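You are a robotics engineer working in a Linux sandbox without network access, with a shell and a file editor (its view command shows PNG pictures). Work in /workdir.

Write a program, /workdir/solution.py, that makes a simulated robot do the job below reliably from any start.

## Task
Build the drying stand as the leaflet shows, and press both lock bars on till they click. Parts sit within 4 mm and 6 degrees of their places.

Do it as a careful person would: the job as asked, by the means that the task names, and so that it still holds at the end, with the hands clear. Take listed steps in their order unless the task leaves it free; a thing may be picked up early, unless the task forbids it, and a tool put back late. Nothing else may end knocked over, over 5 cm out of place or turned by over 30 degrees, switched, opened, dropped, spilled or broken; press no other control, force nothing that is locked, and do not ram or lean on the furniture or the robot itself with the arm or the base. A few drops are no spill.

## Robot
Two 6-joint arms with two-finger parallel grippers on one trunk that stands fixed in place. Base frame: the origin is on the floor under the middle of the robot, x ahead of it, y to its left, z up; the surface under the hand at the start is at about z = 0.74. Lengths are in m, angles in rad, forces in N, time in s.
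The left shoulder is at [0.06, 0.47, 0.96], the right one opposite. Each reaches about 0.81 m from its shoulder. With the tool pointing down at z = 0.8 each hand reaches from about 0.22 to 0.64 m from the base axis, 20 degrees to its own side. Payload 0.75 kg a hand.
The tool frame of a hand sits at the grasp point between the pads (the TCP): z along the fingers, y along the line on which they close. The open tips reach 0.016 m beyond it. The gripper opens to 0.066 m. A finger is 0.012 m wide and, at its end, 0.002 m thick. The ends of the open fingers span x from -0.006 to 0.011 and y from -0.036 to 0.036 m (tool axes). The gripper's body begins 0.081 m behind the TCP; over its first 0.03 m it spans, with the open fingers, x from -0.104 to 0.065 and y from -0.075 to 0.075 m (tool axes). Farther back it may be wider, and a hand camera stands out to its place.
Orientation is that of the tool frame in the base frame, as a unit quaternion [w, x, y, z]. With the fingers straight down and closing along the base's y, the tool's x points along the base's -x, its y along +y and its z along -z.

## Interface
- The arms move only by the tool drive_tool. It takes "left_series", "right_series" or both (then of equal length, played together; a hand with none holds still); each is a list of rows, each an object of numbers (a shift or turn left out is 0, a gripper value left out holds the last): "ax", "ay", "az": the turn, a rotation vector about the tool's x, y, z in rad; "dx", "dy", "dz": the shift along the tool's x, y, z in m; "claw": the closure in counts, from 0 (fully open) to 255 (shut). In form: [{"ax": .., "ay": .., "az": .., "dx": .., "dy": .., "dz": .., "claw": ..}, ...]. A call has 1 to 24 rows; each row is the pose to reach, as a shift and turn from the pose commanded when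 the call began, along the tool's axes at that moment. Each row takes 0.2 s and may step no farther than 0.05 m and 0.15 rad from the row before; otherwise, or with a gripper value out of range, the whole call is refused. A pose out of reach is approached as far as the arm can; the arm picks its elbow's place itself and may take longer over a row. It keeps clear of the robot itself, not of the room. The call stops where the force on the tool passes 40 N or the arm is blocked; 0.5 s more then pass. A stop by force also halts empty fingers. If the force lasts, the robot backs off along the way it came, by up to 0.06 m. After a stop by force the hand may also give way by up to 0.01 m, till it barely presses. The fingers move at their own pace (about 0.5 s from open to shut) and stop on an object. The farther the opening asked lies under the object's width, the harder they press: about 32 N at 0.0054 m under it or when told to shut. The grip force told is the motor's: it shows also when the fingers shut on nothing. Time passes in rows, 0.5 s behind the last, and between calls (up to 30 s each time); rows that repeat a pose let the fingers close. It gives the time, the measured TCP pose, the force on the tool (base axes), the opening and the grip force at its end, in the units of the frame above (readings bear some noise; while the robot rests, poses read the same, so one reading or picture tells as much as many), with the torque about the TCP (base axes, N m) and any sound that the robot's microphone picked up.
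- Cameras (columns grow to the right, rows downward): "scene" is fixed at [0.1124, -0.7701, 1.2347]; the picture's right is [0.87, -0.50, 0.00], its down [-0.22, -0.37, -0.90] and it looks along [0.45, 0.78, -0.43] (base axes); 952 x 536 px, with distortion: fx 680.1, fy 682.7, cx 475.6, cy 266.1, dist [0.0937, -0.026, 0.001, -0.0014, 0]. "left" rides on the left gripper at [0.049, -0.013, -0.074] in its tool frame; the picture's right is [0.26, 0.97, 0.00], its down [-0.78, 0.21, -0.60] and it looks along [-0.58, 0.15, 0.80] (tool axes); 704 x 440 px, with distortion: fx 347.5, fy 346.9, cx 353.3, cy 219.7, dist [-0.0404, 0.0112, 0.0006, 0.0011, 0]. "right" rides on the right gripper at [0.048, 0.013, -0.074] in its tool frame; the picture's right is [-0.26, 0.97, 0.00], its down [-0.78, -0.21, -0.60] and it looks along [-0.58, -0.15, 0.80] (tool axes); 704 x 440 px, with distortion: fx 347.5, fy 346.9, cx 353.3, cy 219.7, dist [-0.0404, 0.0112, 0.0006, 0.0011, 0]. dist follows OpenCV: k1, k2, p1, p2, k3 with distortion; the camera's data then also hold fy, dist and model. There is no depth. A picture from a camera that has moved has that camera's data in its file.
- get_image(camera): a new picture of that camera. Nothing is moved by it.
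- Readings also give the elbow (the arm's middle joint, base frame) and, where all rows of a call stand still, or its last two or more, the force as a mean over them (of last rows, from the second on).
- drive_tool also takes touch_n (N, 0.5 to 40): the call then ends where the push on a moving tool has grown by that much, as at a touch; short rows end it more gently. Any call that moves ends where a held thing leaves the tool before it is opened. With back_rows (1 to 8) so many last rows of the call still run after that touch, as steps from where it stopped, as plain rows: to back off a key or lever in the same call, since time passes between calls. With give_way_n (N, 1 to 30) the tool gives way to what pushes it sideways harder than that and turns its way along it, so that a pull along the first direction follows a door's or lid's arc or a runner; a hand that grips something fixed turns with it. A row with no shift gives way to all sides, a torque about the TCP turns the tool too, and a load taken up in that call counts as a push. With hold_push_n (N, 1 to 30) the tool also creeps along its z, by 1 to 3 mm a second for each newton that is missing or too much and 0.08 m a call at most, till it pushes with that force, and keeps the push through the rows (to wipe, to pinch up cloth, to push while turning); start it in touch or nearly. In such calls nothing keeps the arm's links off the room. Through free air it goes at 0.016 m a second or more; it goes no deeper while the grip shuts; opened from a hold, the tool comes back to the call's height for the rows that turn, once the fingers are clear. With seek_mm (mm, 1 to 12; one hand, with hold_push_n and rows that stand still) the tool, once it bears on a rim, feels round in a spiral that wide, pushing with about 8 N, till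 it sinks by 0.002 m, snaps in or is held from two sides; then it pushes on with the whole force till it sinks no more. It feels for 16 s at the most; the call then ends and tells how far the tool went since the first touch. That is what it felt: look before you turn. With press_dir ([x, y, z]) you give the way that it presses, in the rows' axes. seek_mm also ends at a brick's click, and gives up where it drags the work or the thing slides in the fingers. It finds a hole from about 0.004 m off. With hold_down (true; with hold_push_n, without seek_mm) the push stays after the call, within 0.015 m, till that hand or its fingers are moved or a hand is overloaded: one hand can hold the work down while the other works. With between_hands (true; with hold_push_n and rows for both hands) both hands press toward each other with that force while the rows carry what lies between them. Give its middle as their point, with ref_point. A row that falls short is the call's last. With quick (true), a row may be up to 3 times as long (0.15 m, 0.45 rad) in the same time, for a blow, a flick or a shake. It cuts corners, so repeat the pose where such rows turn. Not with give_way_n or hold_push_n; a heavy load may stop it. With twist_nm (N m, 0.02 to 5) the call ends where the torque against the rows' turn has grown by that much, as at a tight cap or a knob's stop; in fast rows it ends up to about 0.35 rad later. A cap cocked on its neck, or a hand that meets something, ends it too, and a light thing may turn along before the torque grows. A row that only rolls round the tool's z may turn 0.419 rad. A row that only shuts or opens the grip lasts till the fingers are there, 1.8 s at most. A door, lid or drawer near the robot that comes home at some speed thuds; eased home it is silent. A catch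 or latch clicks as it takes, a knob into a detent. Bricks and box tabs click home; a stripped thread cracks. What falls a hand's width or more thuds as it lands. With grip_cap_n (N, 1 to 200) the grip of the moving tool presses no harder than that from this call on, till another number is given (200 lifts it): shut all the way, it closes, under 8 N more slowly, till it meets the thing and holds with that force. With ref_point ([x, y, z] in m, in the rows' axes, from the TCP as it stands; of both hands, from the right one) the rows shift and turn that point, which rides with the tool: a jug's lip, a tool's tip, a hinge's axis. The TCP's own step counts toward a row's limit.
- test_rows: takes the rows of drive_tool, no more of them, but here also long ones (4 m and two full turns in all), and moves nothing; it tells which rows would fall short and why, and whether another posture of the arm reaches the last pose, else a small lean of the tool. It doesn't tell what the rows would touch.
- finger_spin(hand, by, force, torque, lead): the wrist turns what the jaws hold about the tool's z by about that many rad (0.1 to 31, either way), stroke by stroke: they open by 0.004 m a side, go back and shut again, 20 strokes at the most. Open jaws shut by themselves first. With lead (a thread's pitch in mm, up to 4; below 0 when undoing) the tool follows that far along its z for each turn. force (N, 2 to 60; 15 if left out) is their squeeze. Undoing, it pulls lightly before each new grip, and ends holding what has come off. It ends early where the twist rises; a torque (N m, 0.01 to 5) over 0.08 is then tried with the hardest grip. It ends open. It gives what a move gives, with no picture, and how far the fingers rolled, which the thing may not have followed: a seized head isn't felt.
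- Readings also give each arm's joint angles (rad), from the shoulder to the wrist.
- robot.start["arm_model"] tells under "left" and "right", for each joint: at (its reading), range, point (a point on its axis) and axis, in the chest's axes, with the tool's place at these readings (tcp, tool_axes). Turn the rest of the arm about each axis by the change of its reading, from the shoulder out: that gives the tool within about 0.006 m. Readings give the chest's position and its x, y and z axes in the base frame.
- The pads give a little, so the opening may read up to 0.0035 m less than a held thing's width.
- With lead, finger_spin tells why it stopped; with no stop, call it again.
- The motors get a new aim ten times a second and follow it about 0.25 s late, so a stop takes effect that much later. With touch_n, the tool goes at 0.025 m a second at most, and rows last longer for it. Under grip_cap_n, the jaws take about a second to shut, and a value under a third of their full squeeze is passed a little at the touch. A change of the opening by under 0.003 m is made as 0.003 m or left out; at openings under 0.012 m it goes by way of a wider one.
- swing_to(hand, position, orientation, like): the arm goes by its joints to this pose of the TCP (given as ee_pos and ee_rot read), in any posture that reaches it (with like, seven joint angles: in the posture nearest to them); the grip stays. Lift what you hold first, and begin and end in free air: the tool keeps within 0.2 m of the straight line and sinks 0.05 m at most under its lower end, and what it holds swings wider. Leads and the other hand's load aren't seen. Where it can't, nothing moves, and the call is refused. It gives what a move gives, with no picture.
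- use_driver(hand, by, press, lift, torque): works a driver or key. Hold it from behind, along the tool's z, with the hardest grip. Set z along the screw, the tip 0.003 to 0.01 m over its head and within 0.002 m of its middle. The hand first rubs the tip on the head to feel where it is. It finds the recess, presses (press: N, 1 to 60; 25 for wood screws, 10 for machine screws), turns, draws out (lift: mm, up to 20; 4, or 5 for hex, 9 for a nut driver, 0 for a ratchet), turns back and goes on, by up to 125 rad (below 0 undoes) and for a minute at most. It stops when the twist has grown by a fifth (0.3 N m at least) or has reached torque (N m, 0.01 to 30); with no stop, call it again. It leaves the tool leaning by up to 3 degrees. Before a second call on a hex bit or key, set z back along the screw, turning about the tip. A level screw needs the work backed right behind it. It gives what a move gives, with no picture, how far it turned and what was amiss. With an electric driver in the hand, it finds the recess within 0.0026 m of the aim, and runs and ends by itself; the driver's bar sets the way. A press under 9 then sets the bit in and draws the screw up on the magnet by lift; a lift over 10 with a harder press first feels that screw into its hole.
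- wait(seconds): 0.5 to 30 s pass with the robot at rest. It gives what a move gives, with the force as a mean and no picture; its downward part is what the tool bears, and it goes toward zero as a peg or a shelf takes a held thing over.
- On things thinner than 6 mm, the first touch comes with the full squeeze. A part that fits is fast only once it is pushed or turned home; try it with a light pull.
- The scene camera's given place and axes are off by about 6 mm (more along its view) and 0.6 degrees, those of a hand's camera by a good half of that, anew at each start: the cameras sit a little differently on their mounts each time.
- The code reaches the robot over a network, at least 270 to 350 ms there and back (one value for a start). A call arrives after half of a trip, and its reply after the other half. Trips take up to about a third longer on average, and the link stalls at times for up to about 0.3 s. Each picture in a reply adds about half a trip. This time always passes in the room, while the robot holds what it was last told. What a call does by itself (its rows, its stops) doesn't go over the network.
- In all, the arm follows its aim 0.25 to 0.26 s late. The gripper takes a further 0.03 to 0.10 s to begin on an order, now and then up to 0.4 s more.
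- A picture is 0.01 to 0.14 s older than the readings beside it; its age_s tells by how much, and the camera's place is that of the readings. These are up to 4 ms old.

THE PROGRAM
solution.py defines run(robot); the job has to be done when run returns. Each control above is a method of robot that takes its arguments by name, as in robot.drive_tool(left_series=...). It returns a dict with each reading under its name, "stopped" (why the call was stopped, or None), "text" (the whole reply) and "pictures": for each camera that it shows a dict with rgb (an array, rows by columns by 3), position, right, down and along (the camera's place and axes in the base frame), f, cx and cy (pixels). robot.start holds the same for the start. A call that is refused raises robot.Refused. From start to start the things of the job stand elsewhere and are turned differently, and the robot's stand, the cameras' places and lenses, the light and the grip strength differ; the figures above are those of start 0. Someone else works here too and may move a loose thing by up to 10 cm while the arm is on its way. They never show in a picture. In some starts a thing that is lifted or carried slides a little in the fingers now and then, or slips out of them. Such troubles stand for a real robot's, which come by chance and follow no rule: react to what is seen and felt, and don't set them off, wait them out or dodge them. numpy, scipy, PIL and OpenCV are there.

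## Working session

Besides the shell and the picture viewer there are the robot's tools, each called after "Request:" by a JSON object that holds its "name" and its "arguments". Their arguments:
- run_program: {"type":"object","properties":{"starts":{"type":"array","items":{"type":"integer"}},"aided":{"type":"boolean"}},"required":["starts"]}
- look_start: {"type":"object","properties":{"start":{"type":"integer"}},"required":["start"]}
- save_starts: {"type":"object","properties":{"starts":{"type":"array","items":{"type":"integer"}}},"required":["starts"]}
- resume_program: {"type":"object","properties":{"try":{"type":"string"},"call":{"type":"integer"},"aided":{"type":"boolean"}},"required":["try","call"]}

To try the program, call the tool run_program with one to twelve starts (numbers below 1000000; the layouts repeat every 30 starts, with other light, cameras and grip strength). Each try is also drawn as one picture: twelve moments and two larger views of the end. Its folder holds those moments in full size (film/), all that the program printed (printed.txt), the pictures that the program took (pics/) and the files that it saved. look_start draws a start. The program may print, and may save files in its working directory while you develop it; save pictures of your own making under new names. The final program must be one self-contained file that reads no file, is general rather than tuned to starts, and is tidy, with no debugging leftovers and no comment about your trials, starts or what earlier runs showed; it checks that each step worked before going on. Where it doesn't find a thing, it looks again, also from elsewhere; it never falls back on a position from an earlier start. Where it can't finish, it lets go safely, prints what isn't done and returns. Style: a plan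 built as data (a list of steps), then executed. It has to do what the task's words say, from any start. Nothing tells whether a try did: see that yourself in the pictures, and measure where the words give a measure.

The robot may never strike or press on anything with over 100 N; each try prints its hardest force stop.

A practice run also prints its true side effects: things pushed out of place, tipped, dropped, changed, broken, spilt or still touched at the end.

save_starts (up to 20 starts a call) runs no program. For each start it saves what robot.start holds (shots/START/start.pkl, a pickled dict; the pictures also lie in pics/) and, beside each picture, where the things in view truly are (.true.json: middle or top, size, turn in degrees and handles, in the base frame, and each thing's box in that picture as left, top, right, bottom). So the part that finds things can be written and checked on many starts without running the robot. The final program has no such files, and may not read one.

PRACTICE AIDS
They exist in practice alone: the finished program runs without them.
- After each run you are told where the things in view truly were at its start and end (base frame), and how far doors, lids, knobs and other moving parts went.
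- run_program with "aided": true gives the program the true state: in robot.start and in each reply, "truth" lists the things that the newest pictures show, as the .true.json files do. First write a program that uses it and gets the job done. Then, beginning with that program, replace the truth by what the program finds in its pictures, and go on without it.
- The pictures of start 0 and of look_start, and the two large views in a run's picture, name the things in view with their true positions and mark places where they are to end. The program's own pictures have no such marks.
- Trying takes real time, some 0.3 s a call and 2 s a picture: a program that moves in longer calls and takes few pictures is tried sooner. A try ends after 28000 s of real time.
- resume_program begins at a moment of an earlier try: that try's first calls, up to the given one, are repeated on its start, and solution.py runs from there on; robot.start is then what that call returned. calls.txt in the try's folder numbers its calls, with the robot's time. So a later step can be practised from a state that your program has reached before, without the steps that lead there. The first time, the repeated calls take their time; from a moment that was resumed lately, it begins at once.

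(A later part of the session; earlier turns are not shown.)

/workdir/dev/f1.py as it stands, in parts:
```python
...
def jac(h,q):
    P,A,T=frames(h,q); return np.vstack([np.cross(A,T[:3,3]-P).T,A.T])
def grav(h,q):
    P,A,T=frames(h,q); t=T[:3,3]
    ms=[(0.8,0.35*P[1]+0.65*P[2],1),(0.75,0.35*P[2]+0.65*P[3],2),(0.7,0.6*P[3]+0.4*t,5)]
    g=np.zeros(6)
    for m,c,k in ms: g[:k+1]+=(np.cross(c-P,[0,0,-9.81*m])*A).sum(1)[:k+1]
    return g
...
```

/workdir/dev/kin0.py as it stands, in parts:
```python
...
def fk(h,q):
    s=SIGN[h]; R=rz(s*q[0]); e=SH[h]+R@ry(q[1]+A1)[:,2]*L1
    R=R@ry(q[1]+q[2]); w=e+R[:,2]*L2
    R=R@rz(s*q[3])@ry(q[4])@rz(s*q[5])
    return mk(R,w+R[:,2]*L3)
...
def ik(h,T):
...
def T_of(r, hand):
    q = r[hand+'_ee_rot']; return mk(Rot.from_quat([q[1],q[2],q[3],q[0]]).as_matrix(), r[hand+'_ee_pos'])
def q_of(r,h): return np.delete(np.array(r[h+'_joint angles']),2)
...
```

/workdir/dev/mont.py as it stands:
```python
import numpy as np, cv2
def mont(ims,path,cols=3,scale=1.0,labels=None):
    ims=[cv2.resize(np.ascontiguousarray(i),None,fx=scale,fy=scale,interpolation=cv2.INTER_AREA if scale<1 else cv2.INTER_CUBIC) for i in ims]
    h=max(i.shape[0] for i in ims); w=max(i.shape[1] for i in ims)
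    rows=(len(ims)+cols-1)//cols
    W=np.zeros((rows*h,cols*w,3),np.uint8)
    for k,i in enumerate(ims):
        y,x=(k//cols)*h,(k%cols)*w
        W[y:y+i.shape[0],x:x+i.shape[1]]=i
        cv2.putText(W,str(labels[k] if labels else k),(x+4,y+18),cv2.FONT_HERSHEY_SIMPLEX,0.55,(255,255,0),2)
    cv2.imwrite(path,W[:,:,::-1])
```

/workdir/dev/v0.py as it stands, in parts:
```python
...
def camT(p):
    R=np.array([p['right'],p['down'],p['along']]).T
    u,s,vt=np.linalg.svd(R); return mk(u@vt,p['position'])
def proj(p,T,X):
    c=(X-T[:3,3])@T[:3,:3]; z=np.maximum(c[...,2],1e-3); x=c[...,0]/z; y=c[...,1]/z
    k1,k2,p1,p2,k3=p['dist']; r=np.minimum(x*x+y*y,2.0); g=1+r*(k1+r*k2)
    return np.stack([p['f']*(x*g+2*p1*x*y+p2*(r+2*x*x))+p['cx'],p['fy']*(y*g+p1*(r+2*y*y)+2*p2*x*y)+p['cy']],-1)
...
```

```bash
cd /workdir/dev; python3 -c "import matplotlib" ; cat > plot.py <<'EOF'
import numpy as np, cv2
COL=[(220,0,0),(0,140,0),(0,0,230),(200,120,0),(160,0,160),(0,160,160),(0,0,0)]
def scatter(x,y,c=None,xl=None,yl=None,size=(460,340),title='',line=False):
    x=np.array(x,float);y=np.array(y,float); W,H=size
    xl=xl or (x.min(),x.max()); yl=yl or (y.min()-1e-9,y.max()+1e-9)
    im=np.full((H,W,3),255,np.uint8)
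    fx=lambda v:int(30+(np.clip(v,*xl)-xl[0])/(xl[1]-xl[0])*(W-40)); fy=lambda v:int(H-20-(np.clip(v,*yl)-yl[0])/(yl[1]-yl[0])*(H-30))
    def ticks(a,b):
        s=10**np.floor(np.log10((b-a)/4)); s*= 1 if (b-a)/s<10 else 2 if (b-a)/s<20 else 5
        return np.arange(np.ceil(a/s),b/s+1e-9)*s
    for t in ticks(*xl): cv2.line(im,(fx(t),10),(fx(t),H-20),(215,215,215)); cv2.putText(im,'%g'%t,(fx(t)-8,H-6),0,0.35,(0,0,0))
    for t in ticks(*yl): cv2.line(im,(30,fy(t)),(W-10,fy(t)),(215,215,215)); cv2.putText(im,'%g'%t,(0,fy(t)+3),0,0.35,(0,0,0))
    for i in range(len(x)):
        k=COL[int(c[i])%7 if c is not None else 0]; cv2.circle(im,(fx(x[i]),fy(y[i])),2,k,-1)
        if line and i and (c is None or c[i]==c[i-1]): cv2.line(im,(fx(x[i]),fy(y[i])),(fx(x[i-1]),fy(y[i-1])),k)
    cv2.putText(im,title,(60,20),0,0.5,(0,0,0)); return im
EOF
cat > f3.py <<'EOF'
from f1 import *
from plot import *; from mont import mont
X=[];Y=[];C=[];G=[]
for s in (2,9,28):
  d=pickle.load(open(f'data/id{s}.pkl','rb'))
  for l in d['log']:
    if l['tag'] not in('id','wait','wait2','swing'): continue
    h=l['hand']; qc=ik(h,l['cmd'])[0]; q=q_of(l['r'],h); g=grav(h,qc); c=g*np.array([0,.0028,.0021,.01,.01,0])
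    if l['tag']=='id': X.append(prev[1]-qc-c); Y.append(q-qc-c); C.append(int(l['r']['clock']-prev[2]>1.8)+2*(h=='left'))
    prev=(qc,q,l['r']['clock'])
X=np.array(X)*1e3;Y=np.array(Y)*1e3
mont([scatter(X[:,j],Y[:,j],C,(-60,60),(-20,20),title=f'j{j}') for j in range(6)]+[scatter(Y[:,2],Y[:,4],C),scatter(Y[:,2],Y[:,1],C),scatter(Y[:,3],Y[:,5],C)],'v.png',3)
EOF
python3 f3.py
```

```text
Traceback (most recent call last):
  File "<string>", line 1, in <module>
    import matplotlib
ModuleNotFoundError: No module named 'matplotlib'
```

View /workdir/dev/v.png

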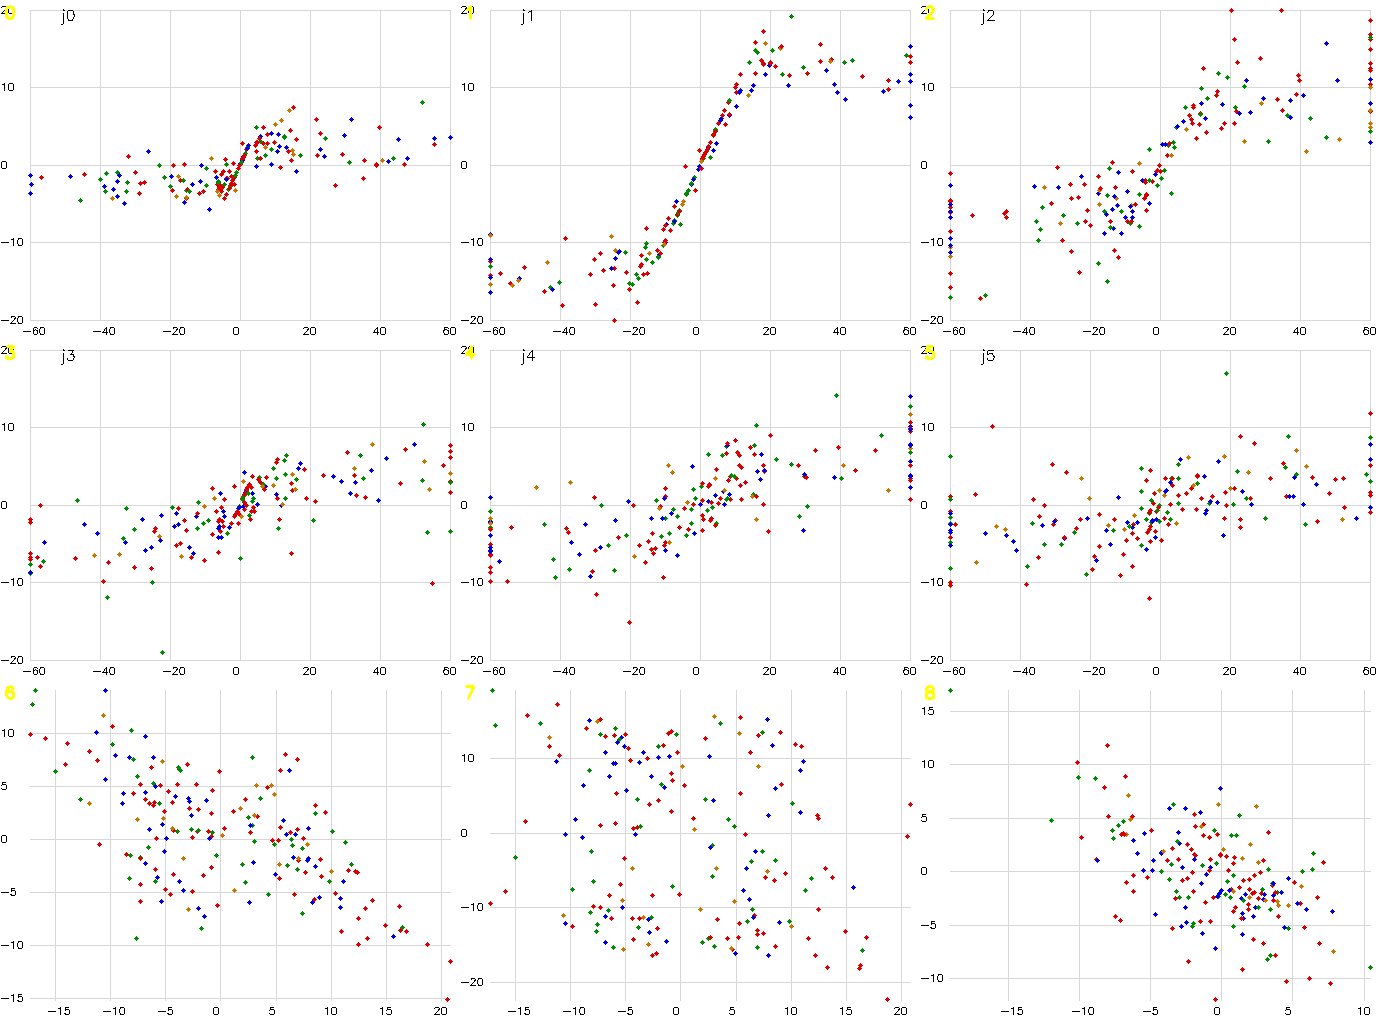

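```bash
cd /workdir/dev; cat > f4.py <<'EOF'
from f1 import *
from plot import *; from mont import mont
rows=[]
for s in (2,9,28):
  d=pickle.load(open(f'data/id{s}.pkl','rb'))
  for l in d['log']:
    if l['tag'] not in('id','wait','wait2','swing'): continue
    h=l['hand']; qc=ik(h,l['cmd'])[0]; q=q_of(l['r'],h); g=grav(h,qc); c=g*np.array([0,.0028,.0021,.01,.01,0])
    w=np.array([.0025,.0052+.0012*g[1],.0065,.003,.003,.003]); J=jac(h,qc)
    if l['tag']=='id':
        x=prev[1]-qc-c; pred=qc+c+np.clip(x,-w,w); ok=np.all(abs(x[:3])>w[:3]*1.5); dc=(l['cmd']-prev[3])[:3,3]; t0=l['r']['clock']; dur=t0-prev[2]
    if l['tag']!='swing' and ok:
        T=T_of(l['r'],h); P=fk(h,pred)
        rows.append(np.r_[s,dur,l['r']['clock']-t0,dc*1e3,(T-P)[:3,3]*1e3,Rot.from_matrix(T[:3,:3]@P[:3,:3].T).as_rotvec()*1e3])
    prev=(qc,q,l['r']['clock'],l['cmd'])
R=np.array(rows)
for r in R[R[:,0]==9][:45]: print('%.1f %.1f'%(r[1],r[2]),r[3:6].round(),r[6:9].round(1),r[9:].round())
A=R[R[:,2]==0]
mont([scatter(A[:,3+k],A[:,6+k],A[:,1]>1.8,title='xyz'[k]) for k in range(3)],'v.png',3)
for t in ((0,0.1),(1,2),(3,8)): print(t,R[(R[:,2]>=t[0])&(R[:,2]<t[1])][:,6:].std(0))
EOF
python3 f4.py | tr -s ' '
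```

```text
1.2 0.0 [ 20. -4. -17.] [-0.5 -0.6 -0.2] [-4. 3. -1.]
1.5 0.0 [-9. 10. 30.] [-0.9 -0.5 0.4] [ 3. -3. 5.]
1.4 0.0 [ -6. -11. -49.] [-0.2 -1.1 -0.6] [ 1. 2. -4.]
1.4 1.4 [ -6. -11. -49.] [-0.4 -1.4 -0.6] [-1. -2. -4.]
2.1 0.0 [ 19. -2. -17.] [1.5 0.7 1.5] [ 8. -4. 1.]
1.4 0.0 [ 8. -1. -29.] [1. 0.6 0.8] [-1. -1. -3.]
2.1 0.0 [ -0. 1. -23.] [-0. 0.6 0.8] [-4. -1. 2.]
2.1 0.0 [ 1. -2. 21.] [-0.4 -0.5 -0.3] [ 6. 2. -1.]
2.1 1.4 [ 1. -2. 21.] [-0. -0.7 0.2] [ 4. 2. -1.]
2.1 5.2 [ 1. -2. 21.] [ 0.5 -0.9 1.3] [ 2. 0. -1.]
1.3 0.0 [-10. -19. 28.] [-0.2 0.4 -1.6] [3. 4. 2.]
1.3 1.3 [-10. -19. 28.] [-0.1 0.3 -1.2] [3. 4. 2.]
1.3 0.0 [ 18. 38. -27.] [-0.6 0.7 0.2] [ 5. -2. -4.]
1.5 0.0 [ -7. -19. 3.] [ 0.1 0.5 -0.4] [ 3. 1. -2.]
1.5 1.3 [ -7. -19. 3.] [-0.1 0. -0.5] [ 3. 1. -4.]
1.5 0.0 [ -4. -6. -35.] [-1.2 0.1 1. ] [3. 1. 2.]
1.4 0.0 [ 2. 7. 37.] [-0.3 0.3 0. ] [-0. -3. -2.]
1.4 1.4 [ 2. 7. 37.] [-0.3 -0.2 1.3] [-2. -3. -2.]
1.4 5.2 [ 2. 7. 37.] [ 0.4 -0.4 2.3] [-4. -3. -4.]
2.0 0.0 [-8. 1. -2.] [ 0.3 -0.5 -0.8] [-3. -0. 5.]
2.0 1.4 [-8. 1. -2.] [ 0.1 -0.5 -0.7] [-3. -0. 5.]
2.0 5.2 [-8. 1. -2.] [-0.3 -0.3 -0.3] [-3. -0. 5.]
(0, 0.1) [0.6655 0.8708 0.7742 3.0037 2.445 3.0646]
(1, 2) [0.5246 0.8753 0.7389 2.7817 2.0535 2.9187]
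(3, 8) [0.8073 0.8943 0.8287 2.2333 2.3413 2.8509]
```

View /workdir/dev/v.png

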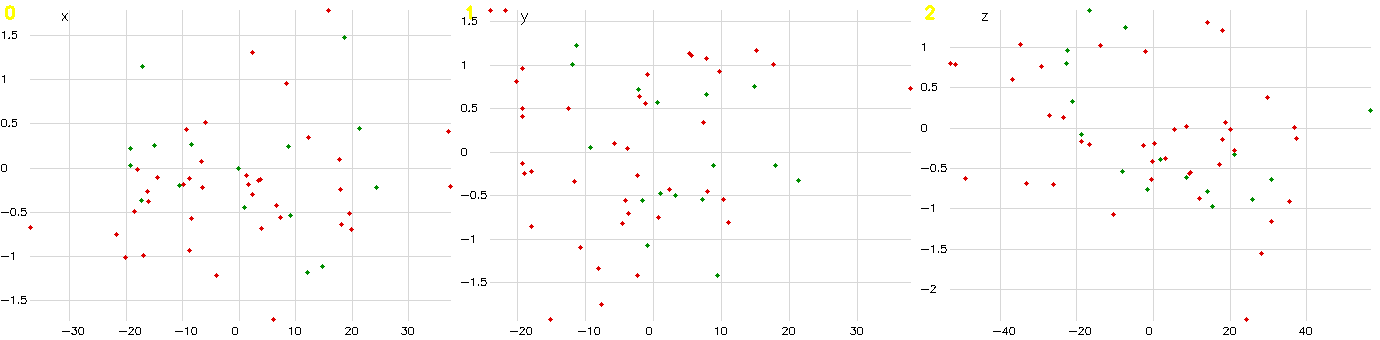

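```bash
cd /workdir/dev
python3 -c "
import pickle
from mont import *
d=pickle.load(open('data/id9.pkl','rb'))
L=[l for l in d['log'] if l['tag'] in('picfinger','picbar')]
mont([((l['pic']['rgb']/255.)**0.55*255).astype('uint8') for l in L[8:]],'v.png',3,0.8)
"
```

```text
(no output)
```

View /workdir/dev/v.png

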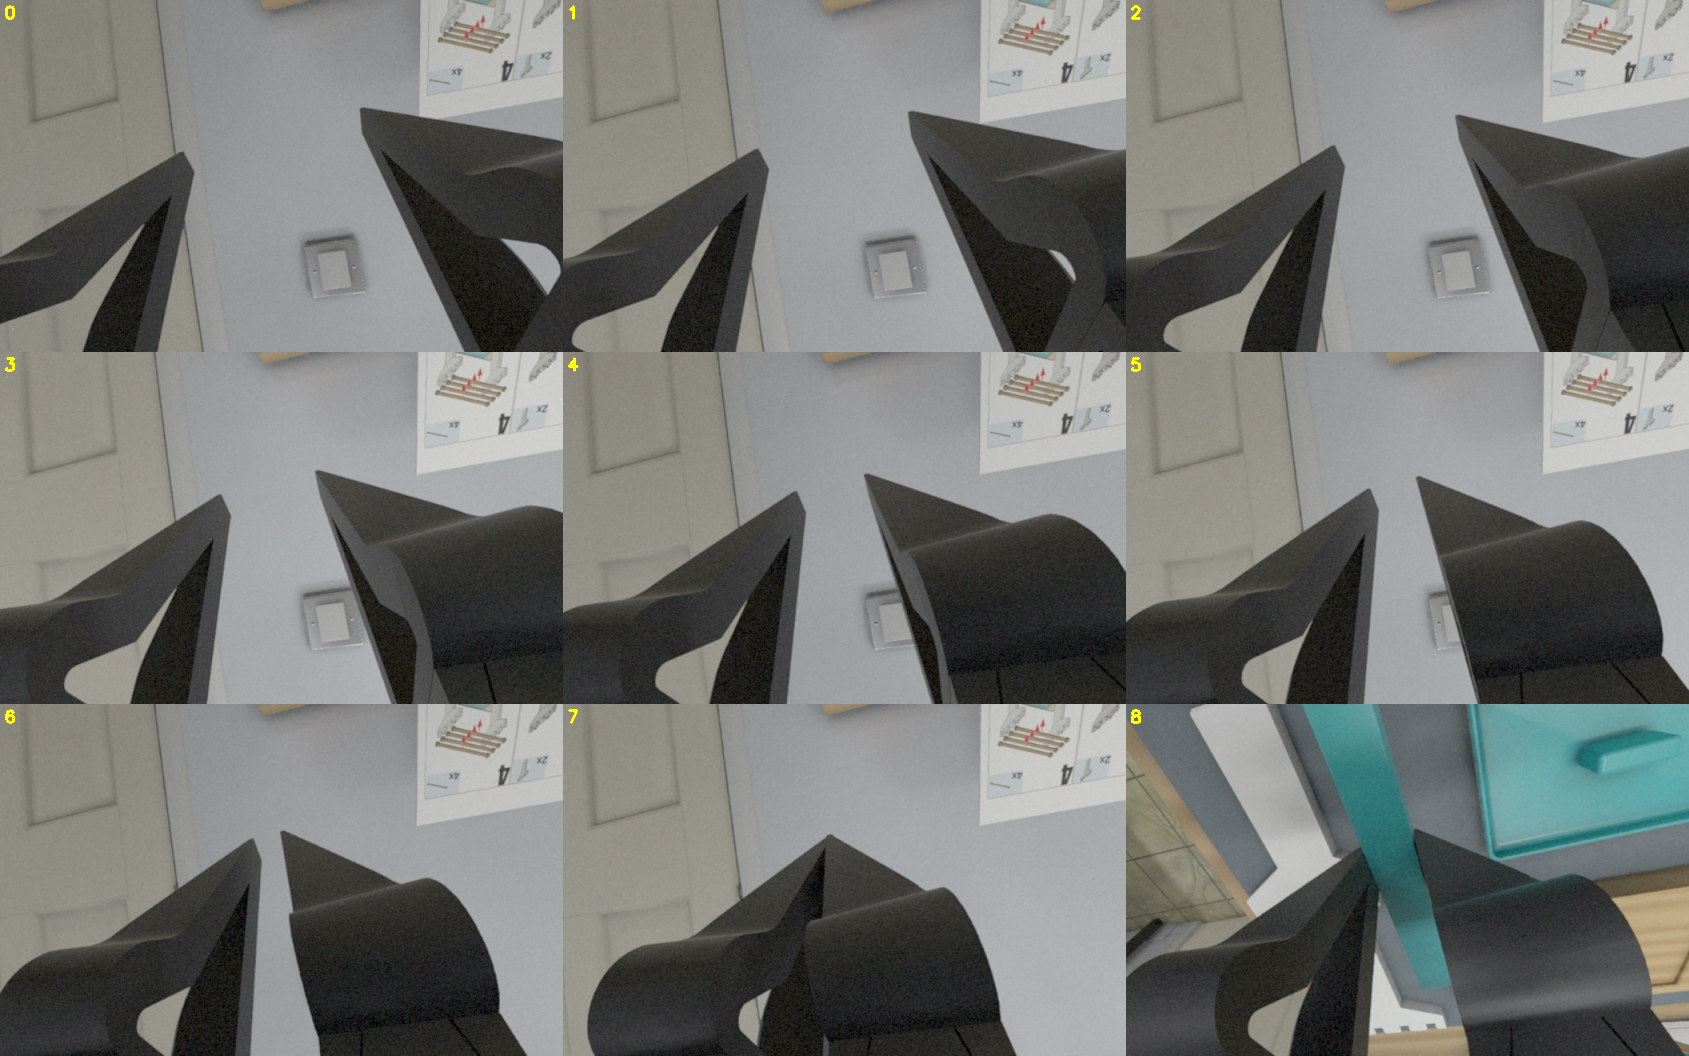

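```bash
cd /workdir/dev; cat > fg.py <<'EOF'
from v1 import *
np.set_printoptions(suppress=True,linewidth=200,precision=4)
d=pickle.load(open('data/id9.pkl','rb'))
L=[l for l in d['log'] if l['tag'] in('picfinger',)][8:]
def ray(p,u):
    K=np.array([[p['f'],0,p['cx']],[0,p['fy'],p['cy']],[0,0,1]])
    n=cv2.undistortPoints(np.array(u,float).reshape(-1,1,2),K,p['dist']).reshape(-1,2); return np.c_[n,np.ones(len(n))]
def bp(k,side,pts):
    l=L[k]; E=np.linalg.inv(T_of(l['r'],'right'))@camT(l['pic']); r=ray(l['pic'],(np.array(pts)-[563*(k%3),352*(k//3)])/0.8)@E[:3,:3].T
    y=side*l['r']['right_finger_gap']/2; X=E[:3,3]+r*((y-E[1,3])/r[:,1])[:,None]; print(k,side,(X[:,[0,2]]*1e3).round(1).tolist())
bp(0,-1,[(184,151),(194,172),(153,351),(58,255)])
bp(0,1,[(360,108),(362,133),(466,351),(470,174),(510,168),(545,180),(562,200)])
bp(3,-1,[(221,494),(231,516),(207,703),(120,597)])
bp(6,-1,[(253,838),(261,860),(252,1055),(180,938),(150,948),(120,975),(106,1020),(115,1055)])
bp(2,1,[(1525,188),(1555,187),(1585,215),(1605,265),(1609,305),(1597,351)])
def tri(obs):
    A=[];b=[]
    for k,side,u in obs:
        l=L[k]; E=np.linalg.inv(T_of(l['r'],'right'))@camT(l['pic']); r=(ray(l['pic'],(np.array([u])-[563*(k%3),352*(k//3)])/0.8)@E[:3,:3].T)[0]
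        c=E[:3,3].copy(); c[1]=side*c[1]-l['r']['right_finger_gap']/2; r[1]*=side; r/=np.linalg.norm(r); P=np.eye(3)-np.outer(r,r); A.append(P); b.append(P@c)
    print((np.linalg.lstsq(np.vstack(A),np.concatenate(b),rcond=None)[0]*1e3).round(1))
tri([(4,1,(1050,514)),(5,1,(1580,520)),(6,1,(426,878)),(7,1,(940,887)),(3,1,(530,505))])
tri([(5,1,(1662,655)),(6,1,(499,1012)),(7,1,(999,1022))])
tri([(4,1,(1010,521)),(5,1,(1549,527)),(6,1,(402,883)),(7,1,(926,890)),(3,1,(478,517))])
for s in range(0,30,3):
    st=pickle.load(open(f'../shots/{s}/start.pkl','rb'))
    for h in ('left','right'):
        p=st['pictures'][h]; E=np.linalg.inv(T_of(st,h))@camT(p); print(s,h,E[:3,3],E[:3,2],E[:3,0],p['f'],p['rgb'].shape,p['dist'][:2])
EOF
python3 fg.py
```

```text
0 -1 [[8.6, 8.4], [0.0, 7.4], [-10.6, -48.0], [21.6, -45.4]]
0 1 [[-5.5, 38.6], [-18.9, 40.4], [-19.2, -51.2], [19.3, -42.5], [25.3, -49.3], [27.1, -53.7], [26.5, -55.9]]
3 -1 [[10.7, 4.2], [1.8, 4.2], [-7.1, -50.5], [24.1, -48.2]]
6 -1 [[14.2, -2.8], [6.5, -2.9], [0.7, -54.5], [27.5, -51.9], [31.1, -56.2], [32.8, -60.4], [31.9, -63.8], [29.7, -65.3]]
2 1 [[20.7, -43.9], [28.5, -52.9], [30.1, -58.4], [28.3, -61.7], [25.2, -63.2], [17.7, -63.6]]
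[ 25.3  18.9 -47.3]
[ 21.3  19.7 -61.8]
[ 18.3  18.6 -39.3]
0 left [ 0.0478 -0.0128 -0.0732] [-0.5774  0.1538  0.8018] [ 0.256   0.9667 -0.0011] 347.5 (440, 704, 3) [-0.0404  0.0112]
0 right [ 0.0481  0.0129 -0.074 ] [-0.5766 -0.1537  0.8024] [-0.2575  0.9663  0.0001] 347.5 (440, 704, 3) [-0.0404  0.0112]
3 left [ 0.0481 -0.0126 -0.0733] [-0.5757  0.1523  0.8033] [0.2561 0.9666 0.0003] 347.5 (440, 704, 3) [-0.0404  0.0112]
3 right [ 0.0482  0.0133 -0.0738] [-0.5758 -0.153   0.8031] [-0.2569  0.9664 -0.    ] 347.5 (440, 704, 3) [-0.0404  0.0112]
6 left [ 0.0484 -0.0135 -0.0733] [-0.5756  0.1538  0.8032] [ 0.255   0.9669 -0.0024] 347.5 (440, 704, 3) [-0.0404  0.0112]
6 right [ 0.0482  0.0126 -0.074 ] [-0.5747 -0.1525  0.804 ] [-0.2566  0.9665 -0.0001] 347.5 (440, 704, 3) [-0.0404  0.0112]
9 left [ 0.048  -0.013  -0.0739] [-0.576   0.1511  0.8034] [0.2547 0.967  0.0007] 347.5 (440, 704, 3) [-0.0404  0.0112]
9 right [ 0.0484  0.0133 -0.0741] [-0.5754 -0.1544  0.8032] [-0.2582  0.9661  0.0008] 347.5 (440, 704, 3) [-0.0404  0.0112]
12 left [ 0.0486 -0.0133 -0.0733] [-0.5763  0.1514  0.8031] [0.2573 0.9663 0.0025] 347.5 (440, 704, 3) [-0.0404  0.0112]
12 right [ 0.0482  0.0125 -0.0739] [-0.5763 -0.1537  0.8026] [-0.2551  0.9669  0.002 ] 347.5 (440, 704, 3) [-0.0404  0.0112]
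15 left [ 0.0492 -0.0129 -0.0734] [-0.5746  0.1531  0.804 ] [ 0.255   0.9669 -0.0018] 347.5 (440, 704, 3) [-0.0404  0.0112]
15 right [ 0.0487  0.013  -0.0742] [-0.5755 -0.155   0.803 ] [-0.2583  0.9661  0.0014] 347.5 (440, 704, 3) [-0.0404  0.0112]
18 left [ 0.0478 -0.0123 -0.0735] [-0.5757  0.153   0.8032] [ 0.2544  0.9671 -0.0018] 347.5 (440, 704, 3) [-0.0404  0.0112]
18 right [ 0.0483  0.0132 -0.0739] [-0.5755 -0.1526  0.8035] [-0.2568  0.9665 -0.0004] 347.5 (440, 704, 3) [-0.0404  0.0112]
21 left [ 0.048  -0.0133 -0.0734] [-0.5781  0.153   0.8015] [ 0.2554  0.9668 -0.0004] 347.5 (440, 704, 3) [-0.0404  0.0112]
21 right [ 0.0482  0.0127 -0.0739] [-0.5779 -0.1529  0.8016] [-0.2564  0.9666 -0.0005] 347.5 (440, 704, 3) [-0.0404  0.0112]
24 left [ 0.0489 -0.0121 -0.0732] [-0.5763  0.1521  0.803 ] [0.2568 0.9665 0.0013] 347.5 (440, 704, 3) [-0.0404  0.0112]
24 right [ 0.0489  0.0132 -0.0739] [-0.5762 -0.1537  0.8027] [-0.2557  0.9667  0.0016] 347.5 (440, 704, 3) [-0.0404  0.0112]
27 left [ 0.0491 -0.0133 -0.0736] [-0.5765  0.1535  0.8026] [ 0.2558  0.9667 -0.0011] 347.5 (440, 704, 3) [-0.0404  0.0112]
27 right [ 0.0486  0.013  -0.0738] [-0.5773 -0.1528  0.8021] [-0.2568  0.9665 -0.0007] 347.5 (440, 704, 3) [-0.0404  0.0112]
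```

```bash
cd /workdir/dev; cat > t.py <<'EOF'
from v1 import *
import json
ims=[]
for s in (6,10,12,16,17,20,22,27):
    st=pickle.load(open(f'../shots/{s}/start.pkl','rb')); th=json.load(open(f'../shots/{s}/pics/000_scene.true.json'))['things']
    b=[t for t in th if 'board' in t['name']][0]['centre']
    p=st['pictures']['scene']; u=proj(p,camT(p),np.array(b)+[0,0.06,0]).astype(int)
    x=np.clip(u[0]-240,0,952-480); y=np.clip(u[1]-130,0,536-270)
    ims+=[p['rgb'][y:y+270,x:x+480],cv2.resize(st['pictures']['left']['rgb'],(432,270),interpolation=cv2.INTER_AREA)]
mont(ims,'v.png',4)
EOF
python3 t.py
```

```text
(no output)
```

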